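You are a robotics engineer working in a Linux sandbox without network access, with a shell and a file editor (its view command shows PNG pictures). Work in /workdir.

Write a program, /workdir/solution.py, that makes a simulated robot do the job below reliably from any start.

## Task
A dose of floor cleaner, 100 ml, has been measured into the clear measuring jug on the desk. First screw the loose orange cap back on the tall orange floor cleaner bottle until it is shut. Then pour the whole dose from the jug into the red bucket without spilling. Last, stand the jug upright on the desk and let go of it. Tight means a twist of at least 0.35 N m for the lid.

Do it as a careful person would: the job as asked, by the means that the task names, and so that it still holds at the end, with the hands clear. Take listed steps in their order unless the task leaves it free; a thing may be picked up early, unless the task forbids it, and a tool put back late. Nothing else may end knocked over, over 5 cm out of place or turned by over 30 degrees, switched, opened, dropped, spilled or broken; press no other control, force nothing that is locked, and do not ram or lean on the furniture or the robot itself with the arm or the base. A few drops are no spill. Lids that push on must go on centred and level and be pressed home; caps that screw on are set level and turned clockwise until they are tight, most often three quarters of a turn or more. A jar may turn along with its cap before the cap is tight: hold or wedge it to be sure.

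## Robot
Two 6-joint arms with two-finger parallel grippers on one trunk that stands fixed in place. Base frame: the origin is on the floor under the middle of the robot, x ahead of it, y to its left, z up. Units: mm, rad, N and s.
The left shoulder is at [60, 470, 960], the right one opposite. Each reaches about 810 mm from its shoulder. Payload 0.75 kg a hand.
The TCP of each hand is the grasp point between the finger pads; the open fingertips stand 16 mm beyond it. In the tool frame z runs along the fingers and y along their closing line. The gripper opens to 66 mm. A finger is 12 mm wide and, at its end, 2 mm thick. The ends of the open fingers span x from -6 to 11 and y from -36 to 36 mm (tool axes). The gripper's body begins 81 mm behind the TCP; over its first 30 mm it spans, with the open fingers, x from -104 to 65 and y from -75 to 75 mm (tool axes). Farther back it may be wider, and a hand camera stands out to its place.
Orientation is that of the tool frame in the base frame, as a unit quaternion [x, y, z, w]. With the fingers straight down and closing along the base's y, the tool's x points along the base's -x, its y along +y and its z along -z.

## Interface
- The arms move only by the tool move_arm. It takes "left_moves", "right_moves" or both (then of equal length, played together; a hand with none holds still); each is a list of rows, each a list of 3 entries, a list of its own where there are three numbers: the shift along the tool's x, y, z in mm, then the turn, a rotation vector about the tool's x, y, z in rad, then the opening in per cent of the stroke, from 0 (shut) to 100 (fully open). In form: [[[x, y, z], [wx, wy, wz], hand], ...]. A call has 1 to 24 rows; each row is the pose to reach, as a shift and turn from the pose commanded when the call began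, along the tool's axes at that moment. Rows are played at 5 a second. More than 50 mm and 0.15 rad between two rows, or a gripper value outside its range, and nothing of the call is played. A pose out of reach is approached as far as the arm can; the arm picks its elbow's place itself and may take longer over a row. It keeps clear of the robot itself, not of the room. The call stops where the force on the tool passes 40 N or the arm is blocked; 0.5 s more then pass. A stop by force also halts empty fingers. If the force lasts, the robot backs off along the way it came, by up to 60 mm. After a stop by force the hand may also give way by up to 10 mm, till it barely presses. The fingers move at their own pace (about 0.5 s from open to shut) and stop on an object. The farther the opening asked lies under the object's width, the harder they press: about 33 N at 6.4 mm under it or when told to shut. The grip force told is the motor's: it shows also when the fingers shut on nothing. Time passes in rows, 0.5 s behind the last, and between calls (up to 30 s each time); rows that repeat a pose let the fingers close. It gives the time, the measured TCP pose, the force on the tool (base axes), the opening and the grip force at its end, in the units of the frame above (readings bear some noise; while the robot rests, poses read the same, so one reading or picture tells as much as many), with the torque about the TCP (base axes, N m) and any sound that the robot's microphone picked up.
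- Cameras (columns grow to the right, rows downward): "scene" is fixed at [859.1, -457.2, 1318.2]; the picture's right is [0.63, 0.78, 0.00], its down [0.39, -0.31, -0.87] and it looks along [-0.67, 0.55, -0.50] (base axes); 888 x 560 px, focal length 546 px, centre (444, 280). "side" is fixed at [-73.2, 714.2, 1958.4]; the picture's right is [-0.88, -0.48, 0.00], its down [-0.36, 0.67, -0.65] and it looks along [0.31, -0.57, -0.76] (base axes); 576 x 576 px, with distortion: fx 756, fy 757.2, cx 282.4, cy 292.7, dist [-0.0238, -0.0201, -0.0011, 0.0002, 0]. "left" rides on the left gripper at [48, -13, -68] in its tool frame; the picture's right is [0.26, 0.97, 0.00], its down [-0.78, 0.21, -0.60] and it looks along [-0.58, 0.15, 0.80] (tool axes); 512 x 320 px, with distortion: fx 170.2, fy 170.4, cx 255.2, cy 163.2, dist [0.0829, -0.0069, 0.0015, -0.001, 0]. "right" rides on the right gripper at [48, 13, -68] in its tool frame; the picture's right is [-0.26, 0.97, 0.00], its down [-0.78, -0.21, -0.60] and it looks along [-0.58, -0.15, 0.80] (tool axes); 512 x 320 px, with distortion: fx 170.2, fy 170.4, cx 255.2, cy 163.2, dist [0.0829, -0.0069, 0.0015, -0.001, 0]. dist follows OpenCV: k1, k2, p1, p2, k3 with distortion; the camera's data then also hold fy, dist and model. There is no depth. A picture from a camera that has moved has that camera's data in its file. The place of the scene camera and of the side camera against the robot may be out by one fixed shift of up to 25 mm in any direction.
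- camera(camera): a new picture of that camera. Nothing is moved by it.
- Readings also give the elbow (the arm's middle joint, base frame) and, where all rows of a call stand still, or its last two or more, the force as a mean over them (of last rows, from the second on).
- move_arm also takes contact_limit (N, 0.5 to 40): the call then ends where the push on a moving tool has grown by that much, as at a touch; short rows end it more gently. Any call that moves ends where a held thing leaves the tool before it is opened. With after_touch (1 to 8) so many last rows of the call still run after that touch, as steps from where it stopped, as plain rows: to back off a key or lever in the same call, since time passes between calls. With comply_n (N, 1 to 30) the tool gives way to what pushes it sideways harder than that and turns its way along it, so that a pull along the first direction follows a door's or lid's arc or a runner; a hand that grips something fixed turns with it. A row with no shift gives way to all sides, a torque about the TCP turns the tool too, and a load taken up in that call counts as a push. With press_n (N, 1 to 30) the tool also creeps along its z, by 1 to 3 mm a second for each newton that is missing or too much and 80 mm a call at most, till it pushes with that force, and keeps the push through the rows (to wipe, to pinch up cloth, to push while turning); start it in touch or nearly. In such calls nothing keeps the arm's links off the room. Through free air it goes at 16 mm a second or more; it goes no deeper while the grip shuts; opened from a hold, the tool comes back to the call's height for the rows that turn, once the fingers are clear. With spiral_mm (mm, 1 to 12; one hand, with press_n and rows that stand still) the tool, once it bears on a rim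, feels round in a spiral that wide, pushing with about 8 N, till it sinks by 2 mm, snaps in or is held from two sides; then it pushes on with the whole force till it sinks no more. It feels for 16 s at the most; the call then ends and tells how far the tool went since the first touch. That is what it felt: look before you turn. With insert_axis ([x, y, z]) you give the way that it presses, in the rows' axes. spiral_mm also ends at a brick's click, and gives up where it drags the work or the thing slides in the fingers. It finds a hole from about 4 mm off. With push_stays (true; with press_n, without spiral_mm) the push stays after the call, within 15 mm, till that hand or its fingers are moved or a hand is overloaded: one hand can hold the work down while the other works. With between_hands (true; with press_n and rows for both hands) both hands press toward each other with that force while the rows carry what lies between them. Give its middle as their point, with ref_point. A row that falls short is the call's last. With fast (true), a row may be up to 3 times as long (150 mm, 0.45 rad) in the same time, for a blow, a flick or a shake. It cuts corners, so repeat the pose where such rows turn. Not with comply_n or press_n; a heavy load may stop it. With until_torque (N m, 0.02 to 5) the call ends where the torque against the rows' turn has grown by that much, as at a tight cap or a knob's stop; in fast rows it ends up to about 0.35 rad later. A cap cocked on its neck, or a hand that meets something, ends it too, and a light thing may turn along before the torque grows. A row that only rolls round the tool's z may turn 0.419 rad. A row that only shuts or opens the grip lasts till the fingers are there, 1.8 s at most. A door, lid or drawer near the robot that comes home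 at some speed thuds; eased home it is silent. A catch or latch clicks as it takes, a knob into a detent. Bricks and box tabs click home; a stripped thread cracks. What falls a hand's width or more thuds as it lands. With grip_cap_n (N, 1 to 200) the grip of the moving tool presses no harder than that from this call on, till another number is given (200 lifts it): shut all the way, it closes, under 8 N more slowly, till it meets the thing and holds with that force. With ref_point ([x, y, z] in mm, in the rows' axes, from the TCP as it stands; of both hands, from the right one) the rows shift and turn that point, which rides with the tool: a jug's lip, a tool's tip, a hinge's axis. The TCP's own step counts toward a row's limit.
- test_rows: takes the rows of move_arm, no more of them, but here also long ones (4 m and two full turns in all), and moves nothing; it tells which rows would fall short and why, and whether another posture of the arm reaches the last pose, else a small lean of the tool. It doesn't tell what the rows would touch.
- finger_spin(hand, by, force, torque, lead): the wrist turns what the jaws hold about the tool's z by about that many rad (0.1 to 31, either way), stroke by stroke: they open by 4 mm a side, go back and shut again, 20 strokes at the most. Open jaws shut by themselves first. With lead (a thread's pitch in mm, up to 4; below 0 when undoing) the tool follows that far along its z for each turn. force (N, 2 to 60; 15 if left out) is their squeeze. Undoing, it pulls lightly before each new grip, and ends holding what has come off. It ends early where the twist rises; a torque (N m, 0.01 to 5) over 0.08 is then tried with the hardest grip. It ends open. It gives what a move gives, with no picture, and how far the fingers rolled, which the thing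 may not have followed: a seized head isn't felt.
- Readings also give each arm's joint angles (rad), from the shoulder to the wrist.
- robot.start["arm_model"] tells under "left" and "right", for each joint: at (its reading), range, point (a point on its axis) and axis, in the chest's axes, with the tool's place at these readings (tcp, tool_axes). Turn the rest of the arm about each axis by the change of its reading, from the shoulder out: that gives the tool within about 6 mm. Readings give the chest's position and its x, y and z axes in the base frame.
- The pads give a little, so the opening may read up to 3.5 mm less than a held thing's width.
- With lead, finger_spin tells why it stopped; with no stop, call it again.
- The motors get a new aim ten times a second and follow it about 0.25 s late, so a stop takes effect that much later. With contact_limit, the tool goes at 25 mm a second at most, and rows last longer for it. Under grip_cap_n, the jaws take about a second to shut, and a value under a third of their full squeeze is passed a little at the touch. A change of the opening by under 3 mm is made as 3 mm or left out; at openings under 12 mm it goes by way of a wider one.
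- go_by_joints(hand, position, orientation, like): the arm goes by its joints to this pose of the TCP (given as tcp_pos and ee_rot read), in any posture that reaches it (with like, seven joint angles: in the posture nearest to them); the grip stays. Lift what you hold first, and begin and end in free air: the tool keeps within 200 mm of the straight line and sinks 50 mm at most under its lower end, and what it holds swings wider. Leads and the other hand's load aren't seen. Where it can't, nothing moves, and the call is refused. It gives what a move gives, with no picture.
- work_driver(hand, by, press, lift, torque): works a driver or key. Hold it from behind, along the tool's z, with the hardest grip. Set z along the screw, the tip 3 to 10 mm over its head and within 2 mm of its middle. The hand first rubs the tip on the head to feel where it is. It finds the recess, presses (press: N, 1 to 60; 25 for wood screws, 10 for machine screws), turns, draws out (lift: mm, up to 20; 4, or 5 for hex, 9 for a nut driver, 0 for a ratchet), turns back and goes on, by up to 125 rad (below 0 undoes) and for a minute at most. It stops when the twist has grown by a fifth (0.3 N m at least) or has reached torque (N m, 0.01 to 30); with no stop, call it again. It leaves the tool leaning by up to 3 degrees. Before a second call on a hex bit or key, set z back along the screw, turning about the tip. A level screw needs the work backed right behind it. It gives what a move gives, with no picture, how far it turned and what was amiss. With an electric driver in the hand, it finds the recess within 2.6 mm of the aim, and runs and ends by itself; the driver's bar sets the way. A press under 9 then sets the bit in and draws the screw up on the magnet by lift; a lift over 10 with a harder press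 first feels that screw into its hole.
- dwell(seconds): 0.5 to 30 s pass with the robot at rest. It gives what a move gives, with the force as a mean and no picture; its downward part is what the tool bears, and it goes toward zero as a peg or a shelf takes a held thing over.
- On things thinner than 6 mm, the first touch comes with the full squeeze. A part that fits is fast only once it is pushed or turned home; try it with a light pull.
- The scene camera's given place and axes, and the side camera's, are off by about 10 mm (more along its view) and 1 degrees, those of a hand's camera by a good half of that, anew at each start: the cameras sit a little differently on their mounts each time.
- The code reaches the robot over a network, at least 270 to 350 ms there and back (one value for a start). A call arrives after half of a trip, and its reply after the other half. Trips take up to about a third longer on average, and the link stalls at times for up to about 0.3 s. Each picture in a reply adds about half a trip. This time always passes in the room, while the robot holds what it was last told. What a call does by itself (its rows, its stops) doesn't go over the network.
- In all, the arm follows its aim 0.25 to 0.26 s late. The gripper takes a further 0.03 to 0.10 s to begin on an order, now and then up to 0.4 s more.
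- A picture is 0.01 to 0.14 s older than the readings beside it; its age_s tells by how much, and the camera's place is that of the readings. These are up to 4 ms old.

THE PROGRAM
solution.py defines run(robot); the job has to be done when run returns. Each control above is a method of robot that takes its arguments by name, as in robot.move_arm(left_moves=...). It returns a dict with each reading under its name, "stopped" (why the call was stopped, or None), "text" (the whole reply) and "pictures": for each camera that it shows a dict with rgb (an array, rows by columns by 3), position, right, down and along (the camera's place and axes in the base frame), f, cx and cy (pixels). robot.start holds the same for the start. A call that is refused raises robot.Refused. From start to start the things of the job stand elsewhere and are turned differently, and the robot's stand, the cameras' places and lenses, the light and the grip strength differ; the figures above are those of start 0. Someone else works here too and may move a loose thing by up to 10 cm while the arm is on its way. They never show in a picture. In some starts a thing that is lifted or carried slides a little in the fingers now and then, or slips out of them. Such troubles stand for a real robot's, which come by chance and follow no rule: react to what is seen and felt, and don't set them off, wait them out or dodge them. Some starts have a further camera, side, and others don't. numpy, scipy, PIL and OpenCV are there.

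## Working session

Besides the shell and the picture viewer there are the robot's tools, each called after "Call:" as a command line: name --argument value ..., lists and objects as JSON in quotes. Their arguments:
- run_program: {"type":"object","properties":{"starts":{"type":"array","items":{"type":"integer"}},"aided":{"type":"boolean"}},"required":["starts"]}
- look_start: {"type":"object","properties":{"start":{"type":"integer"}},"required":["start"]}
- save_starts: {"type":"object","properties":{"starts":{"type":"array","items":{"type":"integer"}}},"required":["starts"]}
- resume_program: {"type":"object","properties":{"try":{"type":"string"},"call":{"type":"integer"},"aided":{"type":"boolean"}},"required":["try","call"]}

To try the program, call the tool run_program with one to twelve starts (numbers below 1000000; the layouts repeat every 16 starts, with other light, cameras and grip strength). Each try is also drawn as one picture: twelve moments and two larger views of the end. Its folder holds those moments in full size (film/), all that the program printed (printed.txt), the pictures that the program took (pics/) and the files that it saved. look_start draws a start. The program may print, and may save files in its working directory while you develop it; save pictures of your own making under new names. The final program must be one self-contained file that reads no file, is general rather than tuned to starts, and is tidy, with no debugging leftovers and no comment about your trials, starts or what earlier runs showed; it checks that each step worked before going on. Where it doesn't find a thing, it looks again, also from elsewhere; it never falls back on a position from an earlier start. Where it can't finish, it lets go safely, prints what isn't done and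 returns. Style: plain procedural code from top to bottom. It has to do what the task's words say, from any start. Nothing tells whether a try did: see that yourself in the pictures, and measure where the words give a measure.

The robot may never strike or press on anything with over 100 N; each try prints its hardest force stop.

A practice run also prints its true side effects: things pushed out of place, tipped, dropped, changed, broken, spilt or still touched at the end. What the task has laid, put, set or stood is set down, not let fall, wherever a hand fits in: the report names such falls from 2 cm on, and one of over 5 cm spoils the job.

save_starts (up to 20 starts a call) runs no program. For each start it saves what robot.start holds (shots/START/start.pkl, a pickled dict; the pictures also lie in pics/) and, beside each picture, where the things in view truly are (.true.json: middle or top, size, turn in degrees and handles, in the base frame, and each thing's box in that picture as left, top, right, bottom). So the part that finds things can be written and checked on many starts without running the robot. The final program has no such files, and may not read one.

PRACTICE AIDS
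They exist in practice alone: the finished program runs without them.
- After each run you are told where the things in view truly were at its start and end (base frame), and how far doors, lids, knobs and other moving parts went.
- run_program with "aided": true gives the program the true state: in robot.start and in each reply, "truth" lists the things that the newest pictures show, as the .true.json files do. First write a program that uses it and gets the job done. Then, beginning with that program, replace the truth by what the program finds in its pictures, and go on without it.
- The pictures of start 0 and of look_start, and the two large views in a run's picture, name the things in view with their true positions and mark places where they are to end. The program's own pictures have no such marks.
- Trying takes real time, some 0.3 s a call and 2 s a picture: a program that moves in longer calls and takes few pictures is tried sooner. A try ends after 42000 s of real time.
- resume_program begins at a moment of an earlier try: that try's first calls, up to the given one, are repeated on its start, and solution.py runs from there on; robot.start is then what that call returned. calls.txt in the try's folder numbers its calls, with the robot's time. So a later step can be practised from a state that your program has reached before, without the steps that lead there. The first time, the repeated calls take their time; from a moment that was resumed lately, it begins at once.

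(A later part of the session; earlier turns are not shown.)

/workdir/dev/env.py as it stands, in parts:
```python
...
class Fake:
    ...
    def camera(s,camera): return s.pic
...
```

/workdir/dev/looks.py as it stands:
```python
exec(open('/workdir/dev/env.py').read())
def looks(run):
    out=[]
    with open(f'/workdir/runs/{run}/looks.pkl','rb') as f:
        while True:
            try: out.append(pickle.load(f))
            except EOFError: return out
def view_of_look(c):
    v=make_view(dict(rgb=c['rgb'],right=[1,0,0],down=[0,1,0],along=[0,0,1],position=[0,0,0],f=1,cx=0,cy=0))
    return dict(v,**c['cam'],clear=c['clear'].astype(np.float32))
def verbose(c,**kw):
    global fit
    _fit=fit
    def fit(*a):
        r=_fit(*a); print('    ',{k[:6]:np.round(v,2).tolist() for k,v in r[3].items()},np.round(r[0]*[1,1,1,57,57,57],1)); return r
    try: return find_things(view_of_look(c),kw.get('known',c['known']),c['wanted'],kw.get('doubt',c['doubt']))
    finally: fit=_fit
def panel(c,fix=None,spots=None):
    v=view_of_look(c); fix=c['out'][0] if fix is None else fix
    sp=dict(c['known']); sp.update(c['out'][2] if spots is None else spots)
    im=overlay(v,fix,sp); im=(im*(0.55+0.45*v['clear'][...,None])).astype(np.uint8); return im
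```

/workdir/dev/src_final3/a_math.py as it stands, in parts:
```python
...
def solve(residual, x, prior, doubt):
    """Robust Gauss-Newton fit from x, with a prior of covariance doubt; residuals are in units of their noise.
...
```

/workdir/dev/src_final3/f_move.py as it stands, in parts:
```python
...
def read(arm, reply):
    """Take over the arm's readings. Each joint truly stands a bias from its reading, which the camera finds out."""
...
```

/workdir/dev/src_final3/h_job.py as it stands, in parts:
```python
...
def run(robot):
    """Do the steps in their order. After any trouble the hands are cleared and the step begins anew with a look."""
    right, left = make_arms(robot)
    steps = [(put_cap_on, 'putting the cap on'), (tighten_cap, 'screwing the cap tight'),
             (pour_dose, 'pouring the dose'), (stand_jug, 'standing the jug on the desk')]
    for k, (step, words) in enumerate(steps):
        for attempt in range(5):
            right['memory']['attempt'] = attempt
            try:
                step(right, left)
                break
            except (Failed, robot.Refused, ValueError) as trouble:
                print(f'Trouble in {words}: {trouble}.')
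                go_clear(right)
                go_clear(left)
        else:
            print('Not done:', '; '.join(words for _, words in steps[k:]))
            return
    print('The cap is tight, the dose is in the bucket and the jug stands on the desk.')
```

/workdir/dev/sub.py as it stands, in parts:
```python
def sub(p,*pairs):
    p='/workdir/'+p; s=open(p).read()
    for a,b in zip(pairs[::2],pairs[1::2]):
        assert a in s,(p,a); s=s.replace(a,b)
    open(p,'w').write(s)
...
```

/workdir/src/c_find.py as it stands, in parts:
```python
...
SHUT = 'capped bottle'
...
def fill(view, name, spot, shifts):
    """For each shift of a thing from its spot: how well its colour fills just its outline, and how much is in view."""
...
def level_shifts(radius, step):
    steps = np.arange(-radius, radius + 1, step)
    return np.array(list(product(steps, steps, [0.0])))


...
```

View /workdir/dev/v.png

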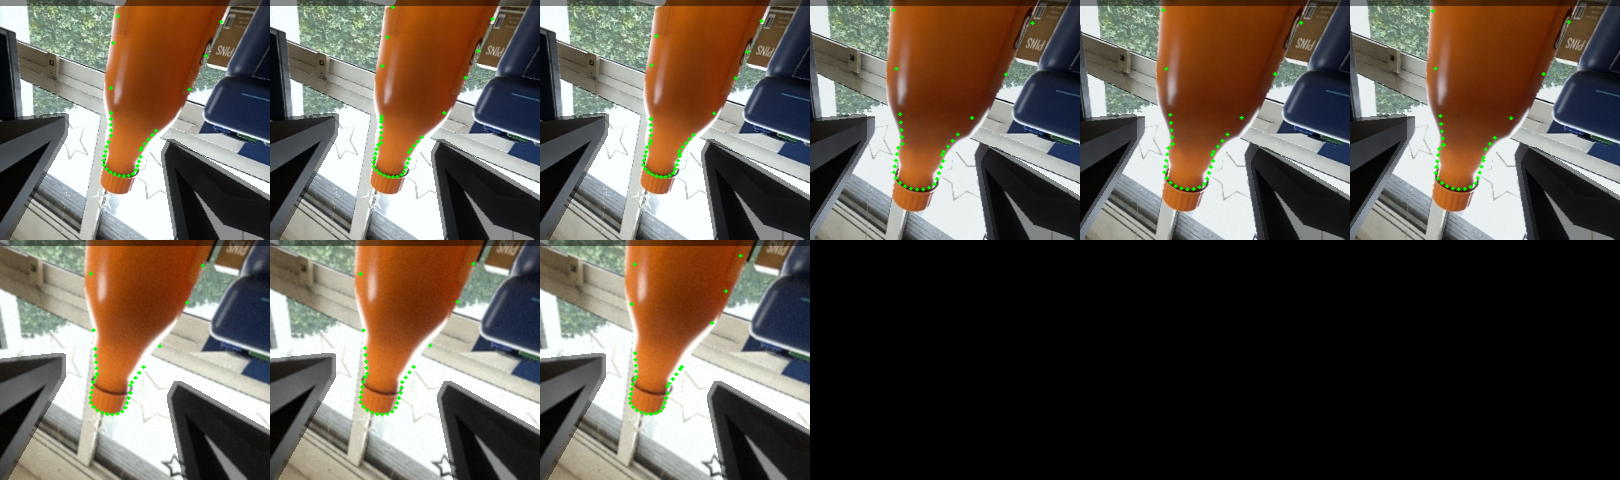

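```bash
cd /workdir && cat > /tmp/a.py <<'EOF'
exec(open('/workdir/dev/looks.py').read())
ims=[]
for run,k in (('058_start8009',5),('058_start8009',6),('057_start8013',5)):
    c=looks(run)[k-1]; v=view_of_look(c); K={SHUT:c['known'][SHUT]}; R=[]
    for dz in (-24,-16,-8,0,8,16):
        sh=level_shifts(21,3)+[0,0,-dz]; s=fill(v,SHUT,K[SHUT],sh)[0]; st=np.r_[-sh[s.argmax()],0,0,0]
        fix,_,sp,m=fit(v,K,K,c['doubt']*4,st); m=m[SHUT]
        print(k,dz,'fill %.2f'%s.max(),st[:2],np.round(fix*[1,1,1,57,57,57],1),np.round(sp[SHUT],2),round(m[1]/m[0],2), round(fix@np.linalg.solve(c['doubt'],fix),1))
        ims.append(panel(c,fix,sp)[:240,150:380])
cv2.imwrite('/workdir/dev/v.png',np.vstack([np.hstack(ims[i:i+6]) for i in (0,6,12)])[...,::-1])
EOF
python3 /tmp/a.py
```

```text
5 -24 fill 0.54 [-12.  -3.] [ -0.5  -0.3 -12.9   1.7   0.7  -1.1] [ 370.95 -188.94    2.55] 0.66 18.9
5 -16 fill 0.48 [-21.  -0.] [-5.9 -1.5 -2.5  0.2 -0.2 -0.8] [ 374.51 -193.67    2.42] 0.73 2.2
5 -8 fill 0.48 [-21.  -0.] [-6.  -1.4 -2.6  0.2 -0.1 -0.8] [ 374.56 -193.74    2.42] 0.75 2.3
5 0 fill 0.47 [-21.  -0.] [-5.5 -1.6 -2.3  0.1 -0.1 -0.7] [ 374.31 -193.46    2.43] 0.73 1.9
5 8 fill 0.47 [-12.  -3.] [-5.6 -1.6 -2.2  0.  -0.1 -0.7] [ 374.32 -193.5     2.43] 0.76 1.8
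5 16 fill 0.44 [-12.  -3.] [-4.8 -2.  -0.7 -0.1 -0.3 -0.6] [ 373.99 -193.05    2.44] 0.73 1.5
6 -24 fill 0.48 [-15.   9.] [ 0.7  0.7 -6.8  1.   0.3 -0.3] [ 372.48 -189.15    2.5 ] 0.48 8.7
6 -16 fill 0.39 [-6.  3.] [ 0.8  0.7 -6.7  1.1  0.3 -0.3] [ 372.49 -189.15    2.49] 0.49 8.6
6 -8 fill 0.40 [-21.  15.] [-5.6  2.1  0.5  0.5 -0.5 -0.2] [ 377.77 -196.43    2.57] 0.57 10.1
6 0 fill 0.39 [-21.  12.] [-5.4  2.   0.7  0.4 -0.5 -0.2] [ 377.69 -196.3     2.56] 0.56 9.8
6 8 fill 0.36 [-15.   9.] [-5.5  2.   0.6  0.4 -0.5 -0.2] [ 377.75 -196.39    2.56] 0.56 10.1
6 16 fill 0.30 [-3.  3.] [-3.9  1.3  2.1 -0.  -0.5  0. ] [ 376.9  -195.4     2.51] 0.58 7.0
5 -24 fill 0.49 [-21.  21.] [ 1.3  0.9  3.5 -0.6 -0.1  0.5] [ 387.52 -199.65    2.57] 0.57 2.0
5 -16 fill 0.53 [-21.  21.] [ 1.3  0.9  3.5 -0.6 -0.1  0.5] [ 387.52 -199.65    2.57] 0.57 2.0
5 -8 fill 0.53 [-18.  18.] [ 1.3  1.   3.5 -0.6 -0.1  0.5] [ 387.52 -199.66    2.57] 0.59 2.0
5 0 fill 0.51 [-9. 12.] [ 1.6  0.9  3.9 -0.6 -0.1  0.6] [ 387.36 -199.43    2.59] 0.58 2.1
5 8 fill 0.46 [-3.  6.] [ 1.6  1.   3.9 -0.5 -0.1  0.5] [ 387.4  -199.48    2.59] 0.58 2.1
5 16 fill 0.43 [-21.  21.] [ 0.2 -1.  17.3 -3.  -0.6  1.3] [ 389.27 -202.19    2.49] 0.62 32.6
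```

View /workdir/dev/v.png

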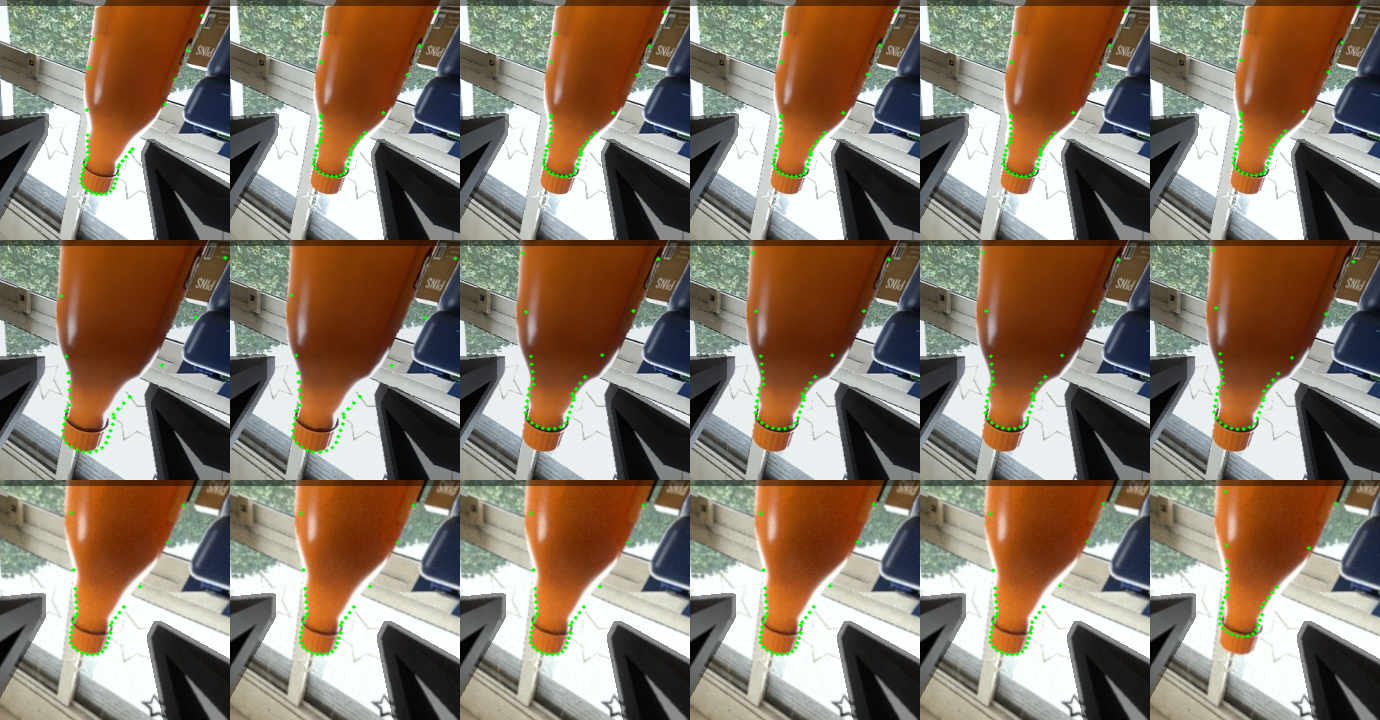

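```bash
cd /workdir && cat > /tmp/e.py <<'EOF'
exec(open('/workdir/dev/sub.py').read())
sub('src/h_job.py','''        for attempt in range(5):
            right['memory']''','''        for attempt in range(6):
            right['memory']''')
EOF
python3 /tmp/e.py && dev/build.sh && cp solution.py dev/solution_final4.py && diff dev/solution_final3.py solution.py; awk 'length>120' solution.py | wc -l
```

```text
248,255d247
< def search_desk(view, name):
<     """Search all of the desk that the arms can work on."""
<     turns = np.arange(8 if name in OVAL else 1) * np.pi / 8
<     tiles = product(range(260, 561, 100), range(-400, 401, 100))
<     spot = max((search(view, name, tile, 50, turns[::2], 7) for tile in tiles), key=itemgetter(0))[1]
<     return search(view, name, spot, 12, turns, 3)
< 
< 
311a304,322
> def search_desk(view, name):
>     """The spot of a thing anywhere on the desk that the arms can work on. None if it is not seen.
> 
>     Glare and labels can mislead the search by colour, so the bottle is also tried against the edges in every turn."""
>     turns = np.arange(8 if name in OVAL else 1) * np.pi / 8
>     tiles = product(range(260, 561, 100), range(-400, 401, 100))
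>     near = max((search(view, name, tile, 50, turns[::2], 7) for tile in tiles), key=itemgetter(0))[1]
>     score, spot = search(view, name, near, 12, turns, 3)
>     if score < 0.38:
>         return None
>     if name not in OVAL:
>         return spot
>     fits = []
>     for score, spot in [(score, spot)] + [search(view, name, spot, 42, [turn], 3) for turn in turns]:
>         spots, shares = fit(view, {name: spot}, {}, 1e-8 * np.eye(6), np.zeros(6))[2:]
>         fits.append((shares[name][1] + 0.2 * score, spots[name]))
>     return max(fits, key=itemgetter(0))[1]
> 
> 
400,401c411,412
<         score, spot = search_desk(hidden_by(placed(view, start), tall, 1), name)
<         if score > 0.38:
---
>         spot = search_desk(hidden_by(placed(view, start), tall, 1), name)
>         if spot is not None:
1554c1565
<         for attempt in range(5):
---
>         for attempt in range(6):
0
```

Call:
run_program --starts '[9000,9001,9002,9003,9004,9005,9006,9007,9008,9009,9010,9011]'

```text
start 9000: the program ran to its end; ended at 493 s after 268 calls; force stops 0; side effects: none; picture: runs/059_start9000/film.png
truly, at the start (base frame, mm): cleaner bottle middle [438.0, -85.0, 854.0], turned -111.0 degrees; measuring jug middle [345.0, 90.0, 802.0], turned 180.0 degrees; bucket middle [396.0, 310.0, 862.0], turned -97.0 degrees; office desk top [400.0, 130.0, 730.0], turned -90.0 degrees; bucket handle middle [273.0, 325.0, 968.0], turned to 93.0 degrees (shut 93.0, open -93.0); keyboard mail key middle [428.0, -476.0, 746.0], slid to -0.0 (shut 0.0, open 2.0); keyboard print key middle [431.0, -424.0, 746.0], slid to -0.0 (shut 0.0, open 2.0); printer power key middle [607.0, 60.0, 922.0], slid to -0.0 (shut 0.0, open 2.0); keyboard enter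 key middle [453.0, -484.0, 746.0], slid to -0.0 (shut 0.0, open 2.0); keyboard back key middle [455.0, -456.0, 746.0], slid to -0.0 (shut 0.0, open 2.0); keyboard m key middle [457.0, -427.0, 746.0], slid to -0.0 (shut 0.0, open 2.0); keyboard save key middle [435.0, -372.0, 746.0], slid to -0.0 (shut 0.0, open 2.0); keyboard n key middle [458.0, -408.0, 746.0], slid to -0.0 (shut 0.0, open 2.0); keyboard l key middle [474.0, -462.0, 746.0], slid to -0.0 (shut 0.0, open 2.0); printer copy key middle [607.0, 24.0, 922.0], slid to -0.0 (shut 0.0, open 2.0); keyboard k key middle [475.0, -443.0, 746.0], slid to -0.0 (shut 0.0, open 2.0)
truly, at the end (base frame, mm): cleaner bottle middle [441.0, -91.0, 854.0], turned 163.0 degrees; measuring jug middle [347.0, 92.0, 802.0], turned 177.0 degrees; bucket middle [396.0, 310.0, 862.0], turned -97.0 degrees; office desk top [400.0, 130.0, 730.0], turned -90.0 degrees; bucket handle middle [273.0, 325.0, 968.0], turned to 93.0 degrees (shut 93.0, open -93.0)
truly, parts that move: bucket handle turns from 93 (shut) to -93 (open) degrees: 93 at the start, 93 to 93 on the way, 93 at the end; keyboard mail key slides from 0 (shut) to 2 (open) mm: -0 at the start, -0 to -0 on the way, -0 at the end; keyboard print key slides from 0 (shut) to 2 (open) mm: -0 at the start, -0 to -0 on the way, -0 at the end; printer power key slides from 0 (shut) to 2 (open) mm: -0 at the start, -0 to -0 on the way, -0 at the end; keyboard enter key slides from 0 (shut) to 2 (open) mm: -0 at the start, -0 to -0 on the way, -0 at the end; keyboard back key slides from 0 (shut) to 2 (open) mm: -0 at the start, -0 to -0 on the way, -0 at the end; keyboard m key slides from 0 (shut) to 2 (open) mm: -0 at the start, -0 to -0 on the way, -0 at the end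; keyboard save key slides from 0 (shut) to 2 (open) mm: -0 at the start, -0 to -0 on the way, -0 at the end
The cap is tight, the dose is in the bucket and the jug stands on the desk.

start 9001: the program ran to its end; ended at 635 s after 324 calls; force stops 0; side effects: none; picture: runs/059_start9001/film.png
truly, at the start (base frame, mm): cleaner bottle middle [351.0, -219.0, 854.0], turned 68.0 degrees; measuring jug middle [302.0, -31.0, 802.0], turned 173.0 degrees; bucket middle [350.0, 190.0, 862.0], turned -90.0 degrees; office desk top [350.0, 30.0, 730.0], turned -90.0 degrees; bucket handle middle [226.0, 190.0, 968.0], turned to 93.0 degrees (shut 93.0, open -93.0); printer scan key middle [557.0, -112.0, 922.0], slid to -0.0 (shut 0.0, open 2.0); printer copy key middle [557.0, -76.0, 922.0], slid to -0.0 (shut 0.0, open 2.0); printer power key middle [557.0, -40.0, 922.0], slid to -0.0 (shut 0.0, open 2.0)
truly, at the end (base frame, mm): cleaner bottle middle [364.0, -196.0, 854.0], turned 139.0 degrees; measuring jug middle [308.0, -34.0, 802.0], turned 166.0 degrees; bucket middle [350.0, 190.0, 862.0], turned -90.0 degrees; office desk top [350.0, 30.0, 730.0], turned -90.0 degrees; bucket handle middle [226.0, 190.0, 968.0], turned to 93.0 degrees (shut 93.0, open -93.0); lid middle [364.0, -196.0, 970.0], turned 116.0 degrees
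truly, parts that move: bucket handle turns from 93 (shut) to -93 (open) degrees: 93 at the start, 93 to 93 on the way, 93 at the end; printer scan key slides from 0 (shut) to 2 (open) mm: -0 at the start, -0 to -0 on the way, -0 at the end; printer copy key slides from 0 (shut) to 2 (open) mm: -0 at the start, -0 to -0 on the way, -0 at the end; printer power key slides from 0 (shut) to 2 (open) mm: -0 at the start, -0 to -0 on the way, -0 at the end; keyboard space key slides from 0 (shut) to 2 (open) mm: -0 at the start, -0 to -0 on the way, -0 at the end; keyboard z key slides from 0 (shut) to 2 (open) mm: -0 at the start, -0 to -0 on the way, -0 at the end; keyboard x key slides from 0 (shut) to 2 (open) mm: -0 at the start, -0 to -0 on the way, -0 at the end; keyboard a key slides from 0 (shut) to 2 (open) mm: -0 at the start, -0 to -0 on the way, -0 at the end
Trouble in putting the cap on: the cap has slid in the fingers.
The cap is tight, the dose is in the bucket and the jug stands on the desk.

start 9002: the program ran to its end; ended at 485 s after 261 calls; force stops 0; side effects: none; picture: runs/059_start9002/film.png
truly, at the start (base frame, mm): cleaner bottle middle [446.0, -123.0, 854.0], turned -101.0 degrees; measuring jug middle [345.0, 40.0, 802.0], turned 180.0 degrees; bucket middle [400.0, 240.0, 862.0], turned -90.0 degrees; bucket handle middle [276.0, 240.0, 968.0], turned to 93.0 degrees (shut 93.0, open -93.0); keyboard print key middle [431.0, -474.0, 746.0], slid to -0.0 (shut 0.0, open 2.0); keyboard mail key middle [428.0, -526.0, 746.0], slid to -0.0 (shut 0.0, open 2.0); keyboard save key middle [435.0, -422.0, 746.0], slid to -0.0 (shut 0.0, open 2.0); keyboard m key middle [457.0, -477.0, 746.0], slid to -0.0 (shut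 0.0, open 2.0); keyboard n key middle [458.0, -458.0, 746.0], slid to -0.0 (shut 0.0, open 2.0); keyboard back key middle [455.0, -506.0, 746.0], slid to -0.0 (shut 0.0, open 2.0); keyboard b key middle [460.0, -439.0, 746.0], slid to -0.0 (shut 0.0, open 2.0); keyboard enter key middle [453.0, -534.0, 746.0], slid to -0.0 (shut 0.0, open 2.0); keyboard v key middle [461.0, -420.0, 746.0], slid to -0.0 (shut 0.0, open 2.0); keyboard space key middle [438.0, -370.0, 746.0], slid to -0.0 (shut 0.0, open 2.0); keyboard c key middle [462.0, -401.0, 746.0], slid to -0.0 (shut 0.0, open 2.0); keyboard j key middle [476.0, -474.0, 746.0], slid to -0.0 (shut 0.0, open 2.0)
truly, at the end (base frame, mm): cleaner bottle middle [448.0, -113.0, 854.0], turned -17.0 degrees; measuring jug middle [349.0, 38.0, 802.0], turned 175.0 degrees; bucket middle [400.0, 240.0, 862.0], turned -90.0 degrees; office desk top [400.0, 80.0, 730.0], turned -90.0 degrees; bucket handle middle [276.0, 240.0, 968.0], turned to 93.0 degrees (shut 93.0, open -93.0); lid middle [448.0, -113.0, 970.0], turned -48.0 degrees
truly, parts that move: bucket handle turns from 93 (shut) to -93 (open) degrees: 93 at the start, 93 to 93 on the way, 93 at the end; keyboard print key slides from 0 (shut) to 2 (open) mm: -0 at the start, -0 to -0 on the way, -0 at the end; keyboard mail key slides from 0 (shut) to 2 (open) mm: -0 at the start, -0 to -0 on the way, -0 at the end; keyboard save key slides from 0 (shut) to 2 (open) mm: -0 at the start, -0 to -0 on the way, -0 at the end; keyboard m key slides from 0 (shut) to 2 (open) mm: -0 at the start, -0 to -0 on the way, -0 at the end; keyboard n key slides from 0 (shut) to 2 (open) mm: -0 at the start, -0 to -0 on the way, -0 at the end; keyboard back key slides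 from 0 (shut) to 2 (open) mm: -0 at the start, -0 to -0 on the way, -0 at the end; keyboard b key slides from 0 (shut) to 2 (open) mm: -0 at the start, -0 to -0 on the way, -0 at the end
The cap is tight, the dose is in the bucket and the jug stands on the desk.

start 9003: the program ran to its end; ended at 691 s after 335 calls; force stops 0; side effects: none; picture: runs/059_start9003/film.png
truly, at the start (base frame, mm): cleaner bottle middle [459.0, -130.0, 854.0], turned 97.0 degrees; measuring jug middle [351.0, 1.0, 802.0], turned 1.0 degrees; bucket middle [400.0, 240.0, 862.0], turned -90.0 degrees; office desk top [400.0, 80.0, 730.0], turned -90.0 degrees; bucket handle middle [276.0, 240.0, 968.0], turned to 93.0 degrees (shut 93.0, open -93.0)
truly, at the end (base frame, mm): cleaner bottle middle [438.0, -146.0, 854.0], turned 155.0 degrees; measuring jug middle [364.0, -13.0, 802.0], turned -19.0 degrees; bucket middle [400.0, 240.0, 862.0], turned -90.0 degrees; office desk top [400.0, 80.0, 730.0], turned -90.0 degrees; bucket handle middle [276.0, 240.0, 968.0], turned to 93.0 degrees (shut 93.0, open -93.0); lid middle [438.0, -146.0, 970.0], turned -36.0 degrees
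truly, parts that move: bucket handle turns from 93 (shut) to -93 (open) degrees: 93 at the start, 93 to 93 on the way, 93 at the end; printer scan key slides from 0 (shut) to 2 (open) mm: -0 at the start, -0 to -0 on the way, -0 at the end; printer copy key slides from 0 (shut) to 2 (open) mm: -0 at the start, -0 to -0 on the way, -0 at the end; printer power key slides from 0 (shut) to 2 (open) mm: -0 at the start, -0 to -0 on the way, -0 at the end; keyboard space key slides from 0 (shut) to 2 (open) mm: -0 at the start, -0 to -0 on the way, -0 at the end; keyboard z key slides from 0 (shut) to 2 (open) mm: -0 at the start, -0 to -0 on the way, -0 at the end; ink hatch turns from 0 (shut) to 95 (open) degrees: -0 at the start, -0 to -0 on the way, -0 at the end; keyboard a key slides from 0 (shut) to 2 (open) mm: -0 at the start, -0 to -0 on the way, -0 at the end
Trouble in pouring the dose: the jug has slid in the fingers.
The cap is tight, the dose is in the bucket and the jug stands on the desk.

start 9004: the program ran to its end; ended at 578 s after 331 calls; force stops 0; side effects: none; picture: runs/059_start9004/film.png
truly, at the start (base frame, mm): cleaner bottle middle [539.0, -165.0, 854.0], turned 63.0 degrees; measuring jug middle [395.0, 40.0, 802.0], turned 180.0 degrees; bucket middle [450.0, 240.0, 862.0], turned -90.0 degrees; office desk top [450.0, 80.0, 730.0], turned -90.0 degrees; bucket handle middle [326.0, 240.0, 968.0], turned to 93.0 degrees (shut 93.0, open -93.0)
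truly, at the end (base frame, mm): cleaner bottle middle [511.0, -175.0, 854.0], turned 129.0 degrees; measuring jug middle [410.0, 32.0, 802.0], turned 165.0 degrees; bucket middle [450.0, 240.0, 862.0], turned -90.0 degrees; office desk top [450.0, 80.0, 730.0], turned -90.0 degrees; bucket handle middle [326.0, 240.0, 968.0], turned to 93.0 degrees (shut 93.0, open -93.0); lid middle [511.0, -175.0, 969.0], turned -27.0 degrees
truly, parts that move: bucket handle turns from 93 (shut) to -93 (open) degrees: 93 at the start, 93 to 93 on the way, 93 at the end; printer scan key slides from 0 (shut) to 2 (open) mm: -0 at the start, -0 to -0 on the way, -0 at the end; printer copy key slides from 0 (shut) to 2 (open) mm: -0 at the start, -0 to -0 on the way, -0 at the end; printer power key slides from 0 (shut) to 2 (open) mm: -0 at the start, -0 to -0 on the way, -0 at the end; keyboard space key slides from 0 (shut) to 2 (open) mm: -0 at the start, -0 to -0 on the way, -0 at the end; ink hatch turns from 0 (shut) to 95 (open) degrees: -0 at the start, -0 to -0 on the way, -0 at the end; keyboard z key slides from 0 (shut) to 2 (open) mm: -0 at the start, -0 to -0 on the way, -0 at the end; keyboard a key slides from 0 (shut) to 2 (open) mm: -0 at the start, -0 to -0 on the way, -0 at the end
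Trouble in pouring the dose: the jug has slid in the fingers.
The cap is tight, the dose is in the bucket and the jug stands on the desk.

start 9005: the program ran to its end; ended at 505 s after 262 calls; force stops 4, the hardest at 40 N; side effects: none; picture: runs/059_start9005/film.png
truly, at the start (base frame, mm): cleaner bottle middle [386.0, -197.0, 854.0], turned -141.0 degrees; measuring jug middle [295.0, -10.0, 802.0], turned 180.0 degrees; bucket middle [340.0, 200.0, 862.0], turned 5.0 degrees; office desk top [350.0, 30.0, 730.0], turned -90.0 degrees; bucket handle middle [350.0, 76.0, 968.0], turned to 93.0 degrees (shut 93.0, open -93.0); printer scan key middle [557.0, -112.0, 922.0], slid to -0.0 (shut 0.0, open 2.0); printer copy key middle [557.0, -76.0, 922.0], slid to -0.0 (shut 0.0, open 2.0); printer power key middle [557.0, -40.0, 922.0], slid to -0.0 (shut 0.0, open 2.0)
truly, at the end (base frame, mm): cleaner bottle middle [388.0, -191.0, 854.0], turned 142.0 degrees; measuring jug middle [322.0, -27.0, 802.0], turned 151.0 degrees; bucket middle [340.0, 200.0, 862.0], turned 5.0 degrees; office desk top [350.0, 30.0, 730.0], turned -90.0 degrees; lid middle [388.0, -191.0, 970.0], turned 39.0 degrees; bucket handle middle [350.0, 76.0, 968.0], turned to 93.0 degrees (shut 93.0, open -93.0)
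truly, parts that move: bucket handle turns from 93 (shut) to -93 (open) degrees: 93 at the start, 93 to 93 on the way, 93 at the end; printer scan key slides from 0 (shut) to 2 (open) mm: -0 at the start, -0 to -0 on the way, -0 at the end; printer copy key slides from 0 (shut) to 2 (open) mm: -0 at the start, -0 to -0 on the way, -0 at the end; printer power key slides from 0 (shut) to 2 (open) mm: -0 at the start, -0 to -0 on the way, -0 at the end; keyboard space key slides from 0 (shut) to 2 (open) mm: -0 at the start, -0 to -0 on the way, -0 at the end; keyboard z key slides from 0 (shut) to 2 (open) mm: -0 at the start, -0 to -0 on the way, -0 at the end; keyboard a key slides from 0 (shut) to 2 (open) mm: -0 at the start, -0 to -0 on the way, -0 at the end; keyboard x key slides from 0 (shut) to 2 (open) mm: -0 at the start, -0 to -0 on the way, -0 at the end
The cap is tight, the dose is in the bucket and the jug stands on the desk.

start 9006: the program ran to its end; ended at 503 s after 264 calls; force stops 0; side effects: none; picture: runs/059_start9006/film.png
truly, at the start (base frame, mm): cleaner bottle middle [447.0, -66.0, 854.0], turned 139.0 degrees; measuring jug middle [345.0, 90.0, 802.0], turned 180.0 degrees; bucket middle [406.0, 298.0, 862.0], turned -87.0 degrees; office desk top [400.0, 130.0, 730.0], turned -90.0 degrees; bucket handle middle [282.0, 292.0, 968.0], turned to 93.0 degrees (shut 93.0, open -93.0); keyboard mail key middle [428.0, -476.0, 746.0], slid to -0.0 (shut 0.0, open 2.0); keyboard print key middle [431.0, -424.0, 746.0], slid to -0.0 (shut 0.0, open 2.0); keyboard enter key middle [453.0, -484.0, 746.0], slid to -0.0 (shut 0.0, open 2.0); keyboard back key middle [455.0, -456.0, 746.0], slid to -0.0 (shut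 0.0, open 2.0); keyboard m key middle [457.0, -427.0, 746.0], slid to -0.0 (shut 0.0, open 2.0); keyboard save key middle [435.0, -372.0, 746.0], slid to -0.0 (shut 0.0, open 2.0); keyboard n key middle [458.0, -408.0, 746.0], slid to -0.0 (shut 0.0, open 2.0); keyboard l key middle [474.0, -462.0, 746.0], slid to -0.0 (shut 0.0, open 2.0); keyboard k key middle [475.0, -443.0, 746.0], slid to -0.0 (shut 0.0, open 2.0); printer power key middle [607.0, 60.0, 922.0], slid to -0.0 (shut 0.0, open 2.0); keyboard b key middle [460.0, -389.0, 746.0], slid to -0.0 (shut 0.0, open 2.0)
truly, at the end (base frame, mm): cleaner bottle middle [427.0, -80.0, 854.0], turned 149.0 degrees; measuring jug middle [344.0, 85.0, 802.0], turned -173.0 degrees; bucket middle [406.0, 298.0, 862.0], turned -87.0 degrees; office desk top [400.0, 130.0, 730.0], turned -90.0 degrees; bucket handle middle [282.0, 292.0, 968.0], turned to 93.0 degrees (shut 93.0, open -93.0)
truly, parts that move: bucket handle turns from 93 (shut) to -93 (open) degrees: 93 at the start, 93 to 93 on the way, 93 at the end; keyboard mail key slides from 0 (shut) to 2 (open) mm: -0 at the start, -0 to -0 on the way, -0 at the end; keyboard print key slides from 0 (shut) to 2 (open) mm: -0 at the start, -0 to -0 on the way, -0 at the end; keyboard enter key slides from 0 (shut) to 2 (open) mm: -0 at the start, -0 to -0 on the way, -0 at the end; keyboard back key slides from 0 (shut) to 2 (open) mm: -0 at the start, -0 to -0 on the way, -0 at the end; keyboard m key slides from 0 (shut) to 2 (open) mm: -0 at the start, -0 to -0 on the way, -0 at the end; keyboard save key slides from 0 (shut) to 2 (open) mm: -0 at the start, -0 to -0 on the way, -0 at the end; keyboard n key slides from 0 (shut) to 2 (open) mm: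 -0 at the start, -0 to -0 on the way, -0 at the end
The cap is tight, the dose is in the bucket and the jug stands on the desk.

start 9007: the program ran to its end; ended at 492 s after 265 calls; force stops 0; side effects: none; picture: runs/059_start9007/film.png
truly, at the start (base frame, mm): cleaner bottle middle [413.0, -154.0, 854.0], turned 56.0 degrees; measuring jug middle [345.0, 40.0, 802.0], turned 180.0 degrees; bucket middle [400.0, 240.0, 862.0], turned -90.0 degrees; office desk top [400.0, 80.0, 730.0], turned -90.0 degrees; bucket handle middle [276.0, 240.0, 968.0], turned to 93.0 degrees (shut 93.0, open -93.0)
truly, at the end (base frame, mm): cleaner bottle middle [427.0, -151.0, 854.0], turned -34.0 degrees; measuring jug middle [358.0, 39.0, 802.0], turned 171.0 degrees; bucket middle [400.0, 240.0, 862.0], turned -90.0 degrees; office desk top [400.0, 80.0, 730.0], turned -90.0 degrees; bucket handle middle [276.0, 240.0, 968.0], turned to 93.0 degrees (shut 93.0, open -93.0); lid middle [427.0, -151.0, 970.0], turned -38.0 degrees
truly, parts that move: bucket handle turns from 93 (shut) to -93 (open) degrees: 93 at the start, 93 to 93 on the way, 93 at the end; printer scan key slides from 0 (shut) to 2 (open) mm: -0 at the start, -0 to -0 on the way, -0 at the end; printer copy key slides from 0 (shut) to 2 (open) mm: -0 at the start, -0 to -0 on the way, -0 at the end; printer power key slides from 0 (shut) to 2 (open) mm: -0 at the start, -0 to -0 on the way, -0 at the end; keyboard space key slides from 0 (shut) to 2 (open) mm: -0 at the start, -0 to -0 on the way, -0 at the end; ink hatch turns from 0 (shut) to 95 (open) degrees: -0 at the start, -0 to -0 on the way, -0 at the end; keyboard z key slides from 0 (shut) to 2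 (open) mm: -0 at the start, -0 to -0 on the way, -0 at the end; keyboard a key slides from 0 (shut) to 2 (open) mm: -0 at the start, -0 to -0 on the way, -0 at the end
The cap is tight, the dose is in the bucket and the jug stands on the desk.

start 9008: the program ran to its end; ended at 596 s after 331 calls; force stops 0; side effects: none; picture: runs/059_start9008/film.png
truly, at the start (base frame, mm): cleaner bottle middle [425.0, -145.0, 854.0], turned -51.0 degrees; measuring jug middle [345.0, -10.0, 802.0], turned 180.0 degrees; bucket middle [421.0, 210.0, 862.0], turned 99.0 degrees; office desk top [400.0, 30.0, 730.0], turned -90.0 degrees; bucket handle middle [544.0, 228.0, 968.0], turned to 93.0 degrees (shut 93.0, open -93.0)
truly, at the end (base frame, mm): cleaner bottle middle [428.0, -147.0, 854.0], turned -23.0 degrees; measuring jug middle [354.0, -12.0, 802.0], turned 175.0 degrees; bucket middle [421.0, 210.0, 862.0], turned 99.0 degrees; office desk top [400.0, 30.0, 730.0], turned -90.0 degrees; lid middle [428.0, -147.0, 970.0], turned -58.0 degrees; bucket handle middle [544.0, 228.0, 968.0], turned to 93.0 degrees (shut 93.0, open -93.0)
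truly, parts that move: bucket handle turns from 93 (shut) to -93 (open) degrees: 93 at the start, 93 to 93 on the way, 93 at the end; printer scan key slides from 0 (shut) to 2 (open) mm: -0 at the start, -0 to -0 on the way, -0 at the end; printer copy key slides from 0 (shut) to 2 (open) mm: -0 at the start, -0 to -0 on the way, -0 at the end; keyboard space key slides from 0 (shut) to 2 (open) mm: -0 at the start, -0 to -0 on the way, -0 at the end; keyboard z key slides from 0 (shut) to 2 (open) mm: -0 at the start, -0 to -0 on the way, -0 at the end; printer power key slides from 0 (shut) to 2 (open) mm: -0 at the start, -0 to -0 on the way, -0 at the end; keyboard x key slides from 0 (shut) to 2 (open) mm: -0 at the start, -0 to -0 on the way, -0 at the end; keyboard a key slides from 0 (shut) to 2 (open) mm: -0 at the start, -0 to -0 on the way, -0 at the end
Trouble in screwing the cap tight: the fingers missed the cap.
The cap is tight, the dose is in the bucket and the jug stands on the desk.

start 9009: the program ran to its end; ended at 533 s after 261 calls; force stops 0; side effects: none; picture: runs/059_start9009/film.png
truly, at the start (base frame, mm): cleaner bottle middle [357.0, -79.0, 854.0], turned 162.0 degrees; measuring jug middle [345.0, 40.0, 802.0], turned 180.0 degrees; bucket middle [414.0, 252.0, 862.0], turned -179.0 degrees; office desk top [400.0, 80.0, 730.0], turned -90.0 degrees; bucket handle middle [411.0, 376.0, 968.0], turned to 93.0 degrees (shut 93.0, open -93.0); keyboard print key middle [431.0, -474.0, 746.0], slid to -0.0 (shut 0.0, open 2.0); keyboard mail key middle [428.0, -526.0, 746.0], slid to -0.0 (shut 0.0, open 2.0); keyboard save key middle [435.0, -422.0, 746.0], slid to -0.0 (shut 0.0, open 2.0); keyboard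 m key middle [457.0, -477.0, 746.0], slid to -0.0 (shut 0.0, open 2.0); keyboard n key middle [458.0, -458.0, 746.0], slid to -0.0 (shut 0.0, open 2.0); keyboard back key middle [455.0, -506.0, 746.0], slid to -0.0 (shut 0.0, open 2.0); keyboard b key middle [460.0, -439.0, 746.0], slid to -0.0 (shut 0.0, open 2.0); keyboard enter key middle [453.0, -534.0, 746.0], slid to -0.0 (shut 0.0, open 2.0); keyboard v key middle [461.0, -420.0, 746.0], slid to -0.0 (shut 0.0, open 2.0); keyboard space key middle [438.0, -370.0, 746.0], slid to -0.0 (shut 0.0, open 2.0); keyboard c key middle [462.0, -401.0, 746.0], slid to -0.0 (shut 0.0, open 2.0)
truly, at the end (base frame, mm): cleaner bottle middle [356.0, -75.0, 854.0], turned 154.0 degrees; measuring jug middle [362.0, 28.0, 802.0], turned 157.0 degrees; bucket middle [414.0, 252.0, 862.0], turned -179.0 degrees; office desk top [400.0, 80.0, 730.0], turned -90.0 degrees; bucket handle middle [411.0, 376.0, 968.0], turned to 93.0 degrees (shut 93.0, open -93.0); lid middle [356.0, -75.0, 970.0], turned -68.0 degrees
truly, parts that move: bucket handle turns from 93 (shut) to -93 (open) degrees: 93 at the start, 93 to 93 on the way, 93 at the end; keyboard print key slides from 0 (shut) to 2 (open) mm: -0 at the start, -0 to -0 on the way, -0 at the end; keyboard mail key slides from 0 (shut) to 2 (open) mm: -0 at the start, -0 to -0 on the way, -0 at the end; keyboard save key slides from 0 (shut) to 2 (open) mm: -0 at the start, -0 to -0 on the way, -0 at the end; keyboard m key slides from 0 (shut) to 2 (open) mm: -0 at the start, -0 to -0 on the way, -0 at the end; keyboard n key slides from 0 (shut) to 2 (open) mm: -0 at the start, -0 to -0 on the way, -0 at the end; keyboard back key slides from 0 (shut) to 2 (open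) mm: -0 at the start, -0 to -0 on the way, -0 at the end; keyboard b key slides from 0 (shut) to 2 (open) mm: -0 at the start, -0 to -0 on the way, -0 at the end
Trouble in pouring the dose: the jug slipped out of the fingers.
The cap is tight, the dose is in the bucket and the jug stands on the desk.

start 9010: the program ran to its end; ended at 505 s after 279 calls; force stops 0; side effects: none; picture: runs/059_start9010/film.png
truly, at the start (base frame, mm): cleaner bottle middle [465.0, -48.0, 854.0], turned 180.0 degrees; measuring jug middle [429.0, 66.0, 802.0], turned 4.0 degrees; bucket middle [450.0, 290.0, 862.0], turned -90.0 degrees; office desk top [450.0, 130.0, 730.0], turned -90.0 degrees; bucket handle middle [326.0, 290.0, 968.0], turned to 93.0 degrees (shut 93.0, open -93.0); keyboard mail key middle [478.0, -476.0, 746.0], slid to -0.0 (shut 0.0, open 2.0)
truly, at the end (base frame, mm): cleaner bottle middle [444.0, -65.0, 854.0], turned 178.0 degrees; measuring jug middle [438.0, 64.0, 802.0], turned -3.0 degrees; bucket middle [450.0, 290.0, 862.0], turned -90.0 degrees; office desk top [450.0, 130.0, 730.0], turned -90.0 degrees; bucket handle middle [326.0, 290.0, 968.0], turned to 93.0 degrees (shut 93.0, open -93.0)
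truly, parts that move: bucket handle turns from 93 (shut) to -93 (open) degrees: 93 at the start, 93 to 93 on the way, 93 at the end; keyboard mail key slides from 0 (shut) to 2 (open) mm: -0 at the start, -0 to -0 on the way, -0 at the end; printer scan key slides from 0 (shut) to 2 (open) mm: -0 at the start, -0 to -0 on the way, -0 at the end; printer copy key slides from 0 (shut) to 2 (open) mm: -0 at the start, -0 to -0 on the way, -0 at the end; keyboard space key slides from 0 (shut) to 2 (open) mm: -0 at the start, -0 to -0 on the way, -0 at the end; printer power key slides from 0 (shut) to 2 (open) mm: -0 at the start, -0 to -0 on the way, -0 at the end; ink hatch turns from 0 (shut) to 95 (open) degrees: -0 at the start, -0 to -0 on the way, -0 at the end; keyboard z key slides from 0 (shut) to 2 (open) mm: -0 at the start, -0 to -0 on the way, -0 at the end
The cap is tight, the dose is in the bucket and the jug stands on the desk.

start 9011: the program ran to its end; ended at 412 s after 216 calls; force stops 0; side effects: none; picture: runs/059_start9011/film.png
truly, at the start (base frame, mm): cleaner bottle middle [430.0, -118.0, 854.0], turned 137.0 degrees; measuring jug middle [386.0, 38.0, 802.0], turned -176.0 degrees; bucket middle [412.0, 258.0, 862.0], turned -88.0 degrees; office desk top [400.0, 80.0, 730.0], turned -90.0 degrees; bucket handle middle [288.0, 254.0, 968.0], turned to 93.0 degrees (shut 93.0, open -93.0); keyboard print key middle [431.0, -474.0, 746.0], slid to -0.0 (shut 0.0, open 2.0); keyboard mail key middle [428.0, -526.0, 746.0], slid to -0.0 (shut 0.0, open 2.0); keyboard save key middle [435.0, -422.0, 746.0], slid to -0.0 (shut 0.0, open 2.0); keyboard m key middle [457.0, -477.0, 746.0], slid to -0.0 (shut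 0.0, open 2.0); keyboard n key middle [458.0, -458.0, 746.0], slid to -0.0 (shut 0.0, open 2.0); keyboard back key middle [455.0, -506.0, 746.0], slid to -0.0 (shut 0.0, open 2.0); keyboard b key middle [460.0, -439.0, 746.0], slid to -0.0 (shut 0.0, open 2.0); keyboard enter key middle [453.0, -534.0, 746.0], slid to -0.0 (shut 0.0, open 2.0); keyboard v key middle [461.0, -420.0, 746.0], slid to -0.0 (shut 0.0, open 2.0); keyboard space key middle [438.0, -370.0, 746.0], slid to -0.0 (shut 0.0, open 2.0); keyboard c key middle [462.0, -401.0, 746.0], slid to -0.0 (shut 0.0, open 2.0)
truly, at the end (base frame, mm): cleaner bottle middle [428.0, -119.0, 854.0], turned 139.0 degrees; measuring jug middle [413.0, 33.0, 802.0], turned 170.0 degrees; bucket middle [412.0, 258.0, 862.0], turned -88.0 degrees; office desk top [400.0, 80.0, 730.0], turned -90.0 degrees; bucket handle middle [288.0, 254.0, 968.0], turned to 93.0 degrees (shut 93.0, open -93.0); lid middle [428.0, -119.0, 970.0], turned -43.0 degrees
truly, parts that move: bucket handle turns from 93 (shut) to -93 (open) degrees: 93 at the start, 93 to 93 on the way, 93 at the end; keyboard print key slides from 0 (shut) to 2 (open) mm: -0 at the start, -0 to -0 on the way, -0 at the end; keyboard mail key slides from 0 (shut) to 2 (open) mm: -0 at the start, -0 to -0 on the way, -0 at the end; keyboard save key slides from 0 (shut) to 2 (open) mm: -0 at the start, -0 to -0 on the way, -0 at the end; keyboard m key slides from 0 (shut) to 2 (open) mm: -0 at the start, -0 to -0 on the way, -0 at the end; keyboard n key slides from 0 (shut) to 2 (open) mm: -0 at the start, -0 to -0 on the way, -0 at the end; keyboard back key slides from 0 (shut) to 2 (open) mm: -0 at the start, -0 to -0 on the way, -0 at the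 end; keyboard b key slides from 0 (shut) to 2 (open) mm: -0 at the start, -0 to -0 on the way, -0 at the end
The cap is tight, the dose is in the bucket and the jug stands on the desk.
```

```bash
cd /workdir && cmp solution.py dev/solution_final4.py && echo same; ls runs/059_start9009/film; python3 -c "
import cv2;print(cv2.imread('runs/059_start9009/film.png').shape)"
```

```text
same
00_0s.png
01_36s.png
02_60s.png
03_92s.png
04_132s.png
05_178s.png
06_227s.png
07_292s.png
08_365s.png
09_440s.png
10_493s.png
11_533s.png
(1000, 1280, 3)
```

View /workdir/runs/059_start9009/film.png

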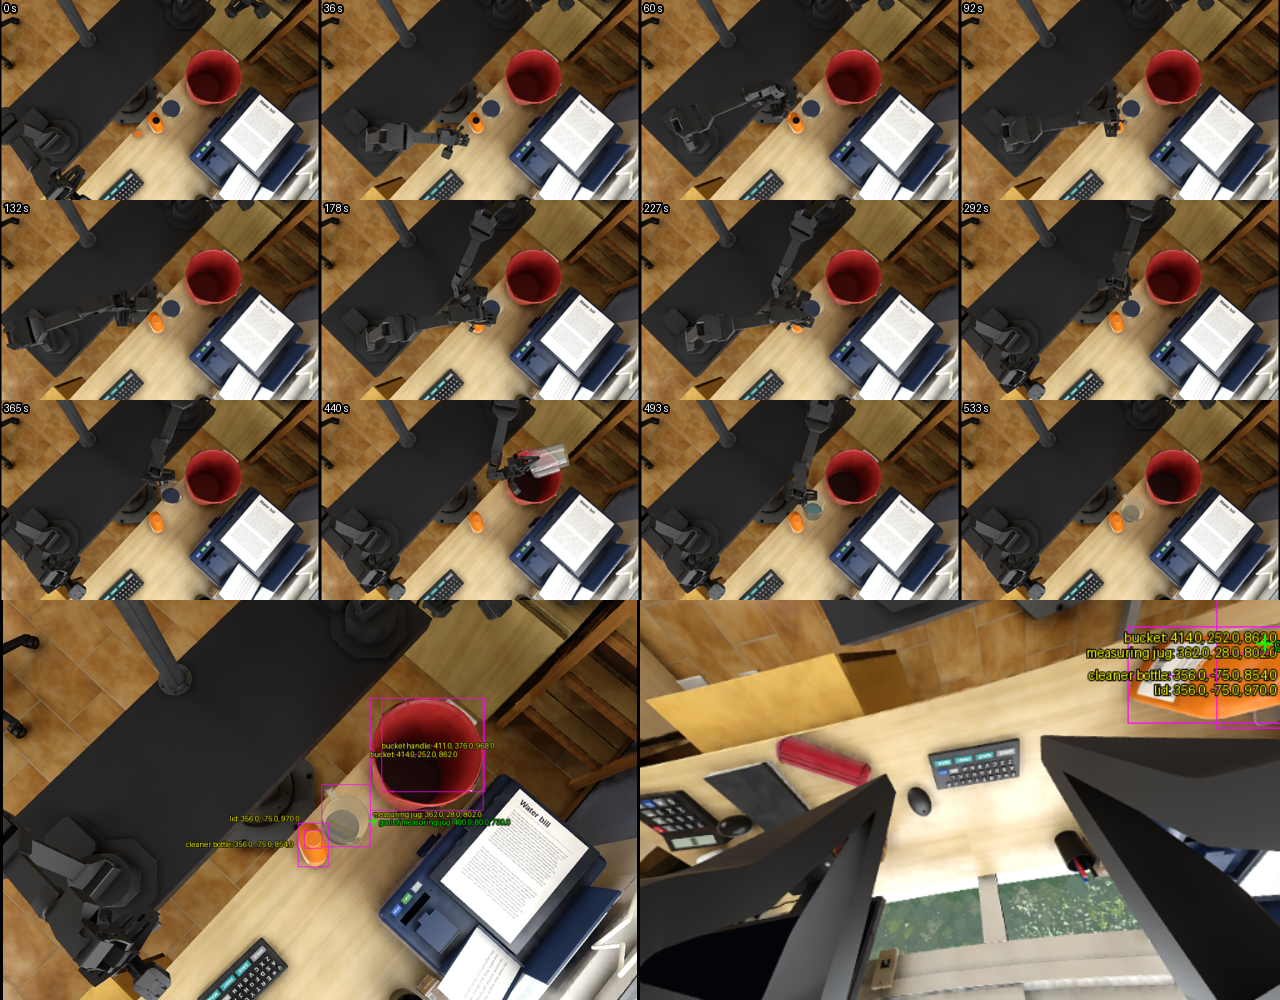

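```bash
cd /workdir && python3 - <<'EOF'
import cv2,numpy as np
ims=[]
for s in range(9000,9012):
    im=cv2.imread(f'runs/059_start{s}/film.png')[600:1000,0:640][60:330,220:560].copy(); cv2.putText(im,str(s),(3,20),0,.7,(0,255,255),2); ims.append(im)
cv2.imwrite('dev/v.png',np.vstack([np.hstack(ims[i:i+4]) for i in (0,4,8)]))
EOF
cat > dev/probe.py <<'EOF'
def run(robot):
    robot.go_by_joints(hand='right', position=[380, -150, 1130], orientation=[0, 1, 0, 0])
    print([(t['centre'], t.get('tilt')) for t in robot.camera(camera='right')['truth'] if t['name'] == 'lid'])
EOF
cp dev/probe.py solution.py; for s in 9000 9006 9010; do tail -1 runs/059_start$s/calls.txt; done
```

```text
268 492.7 s camera
264 502.8 s camera
279 504.9 s camera
```

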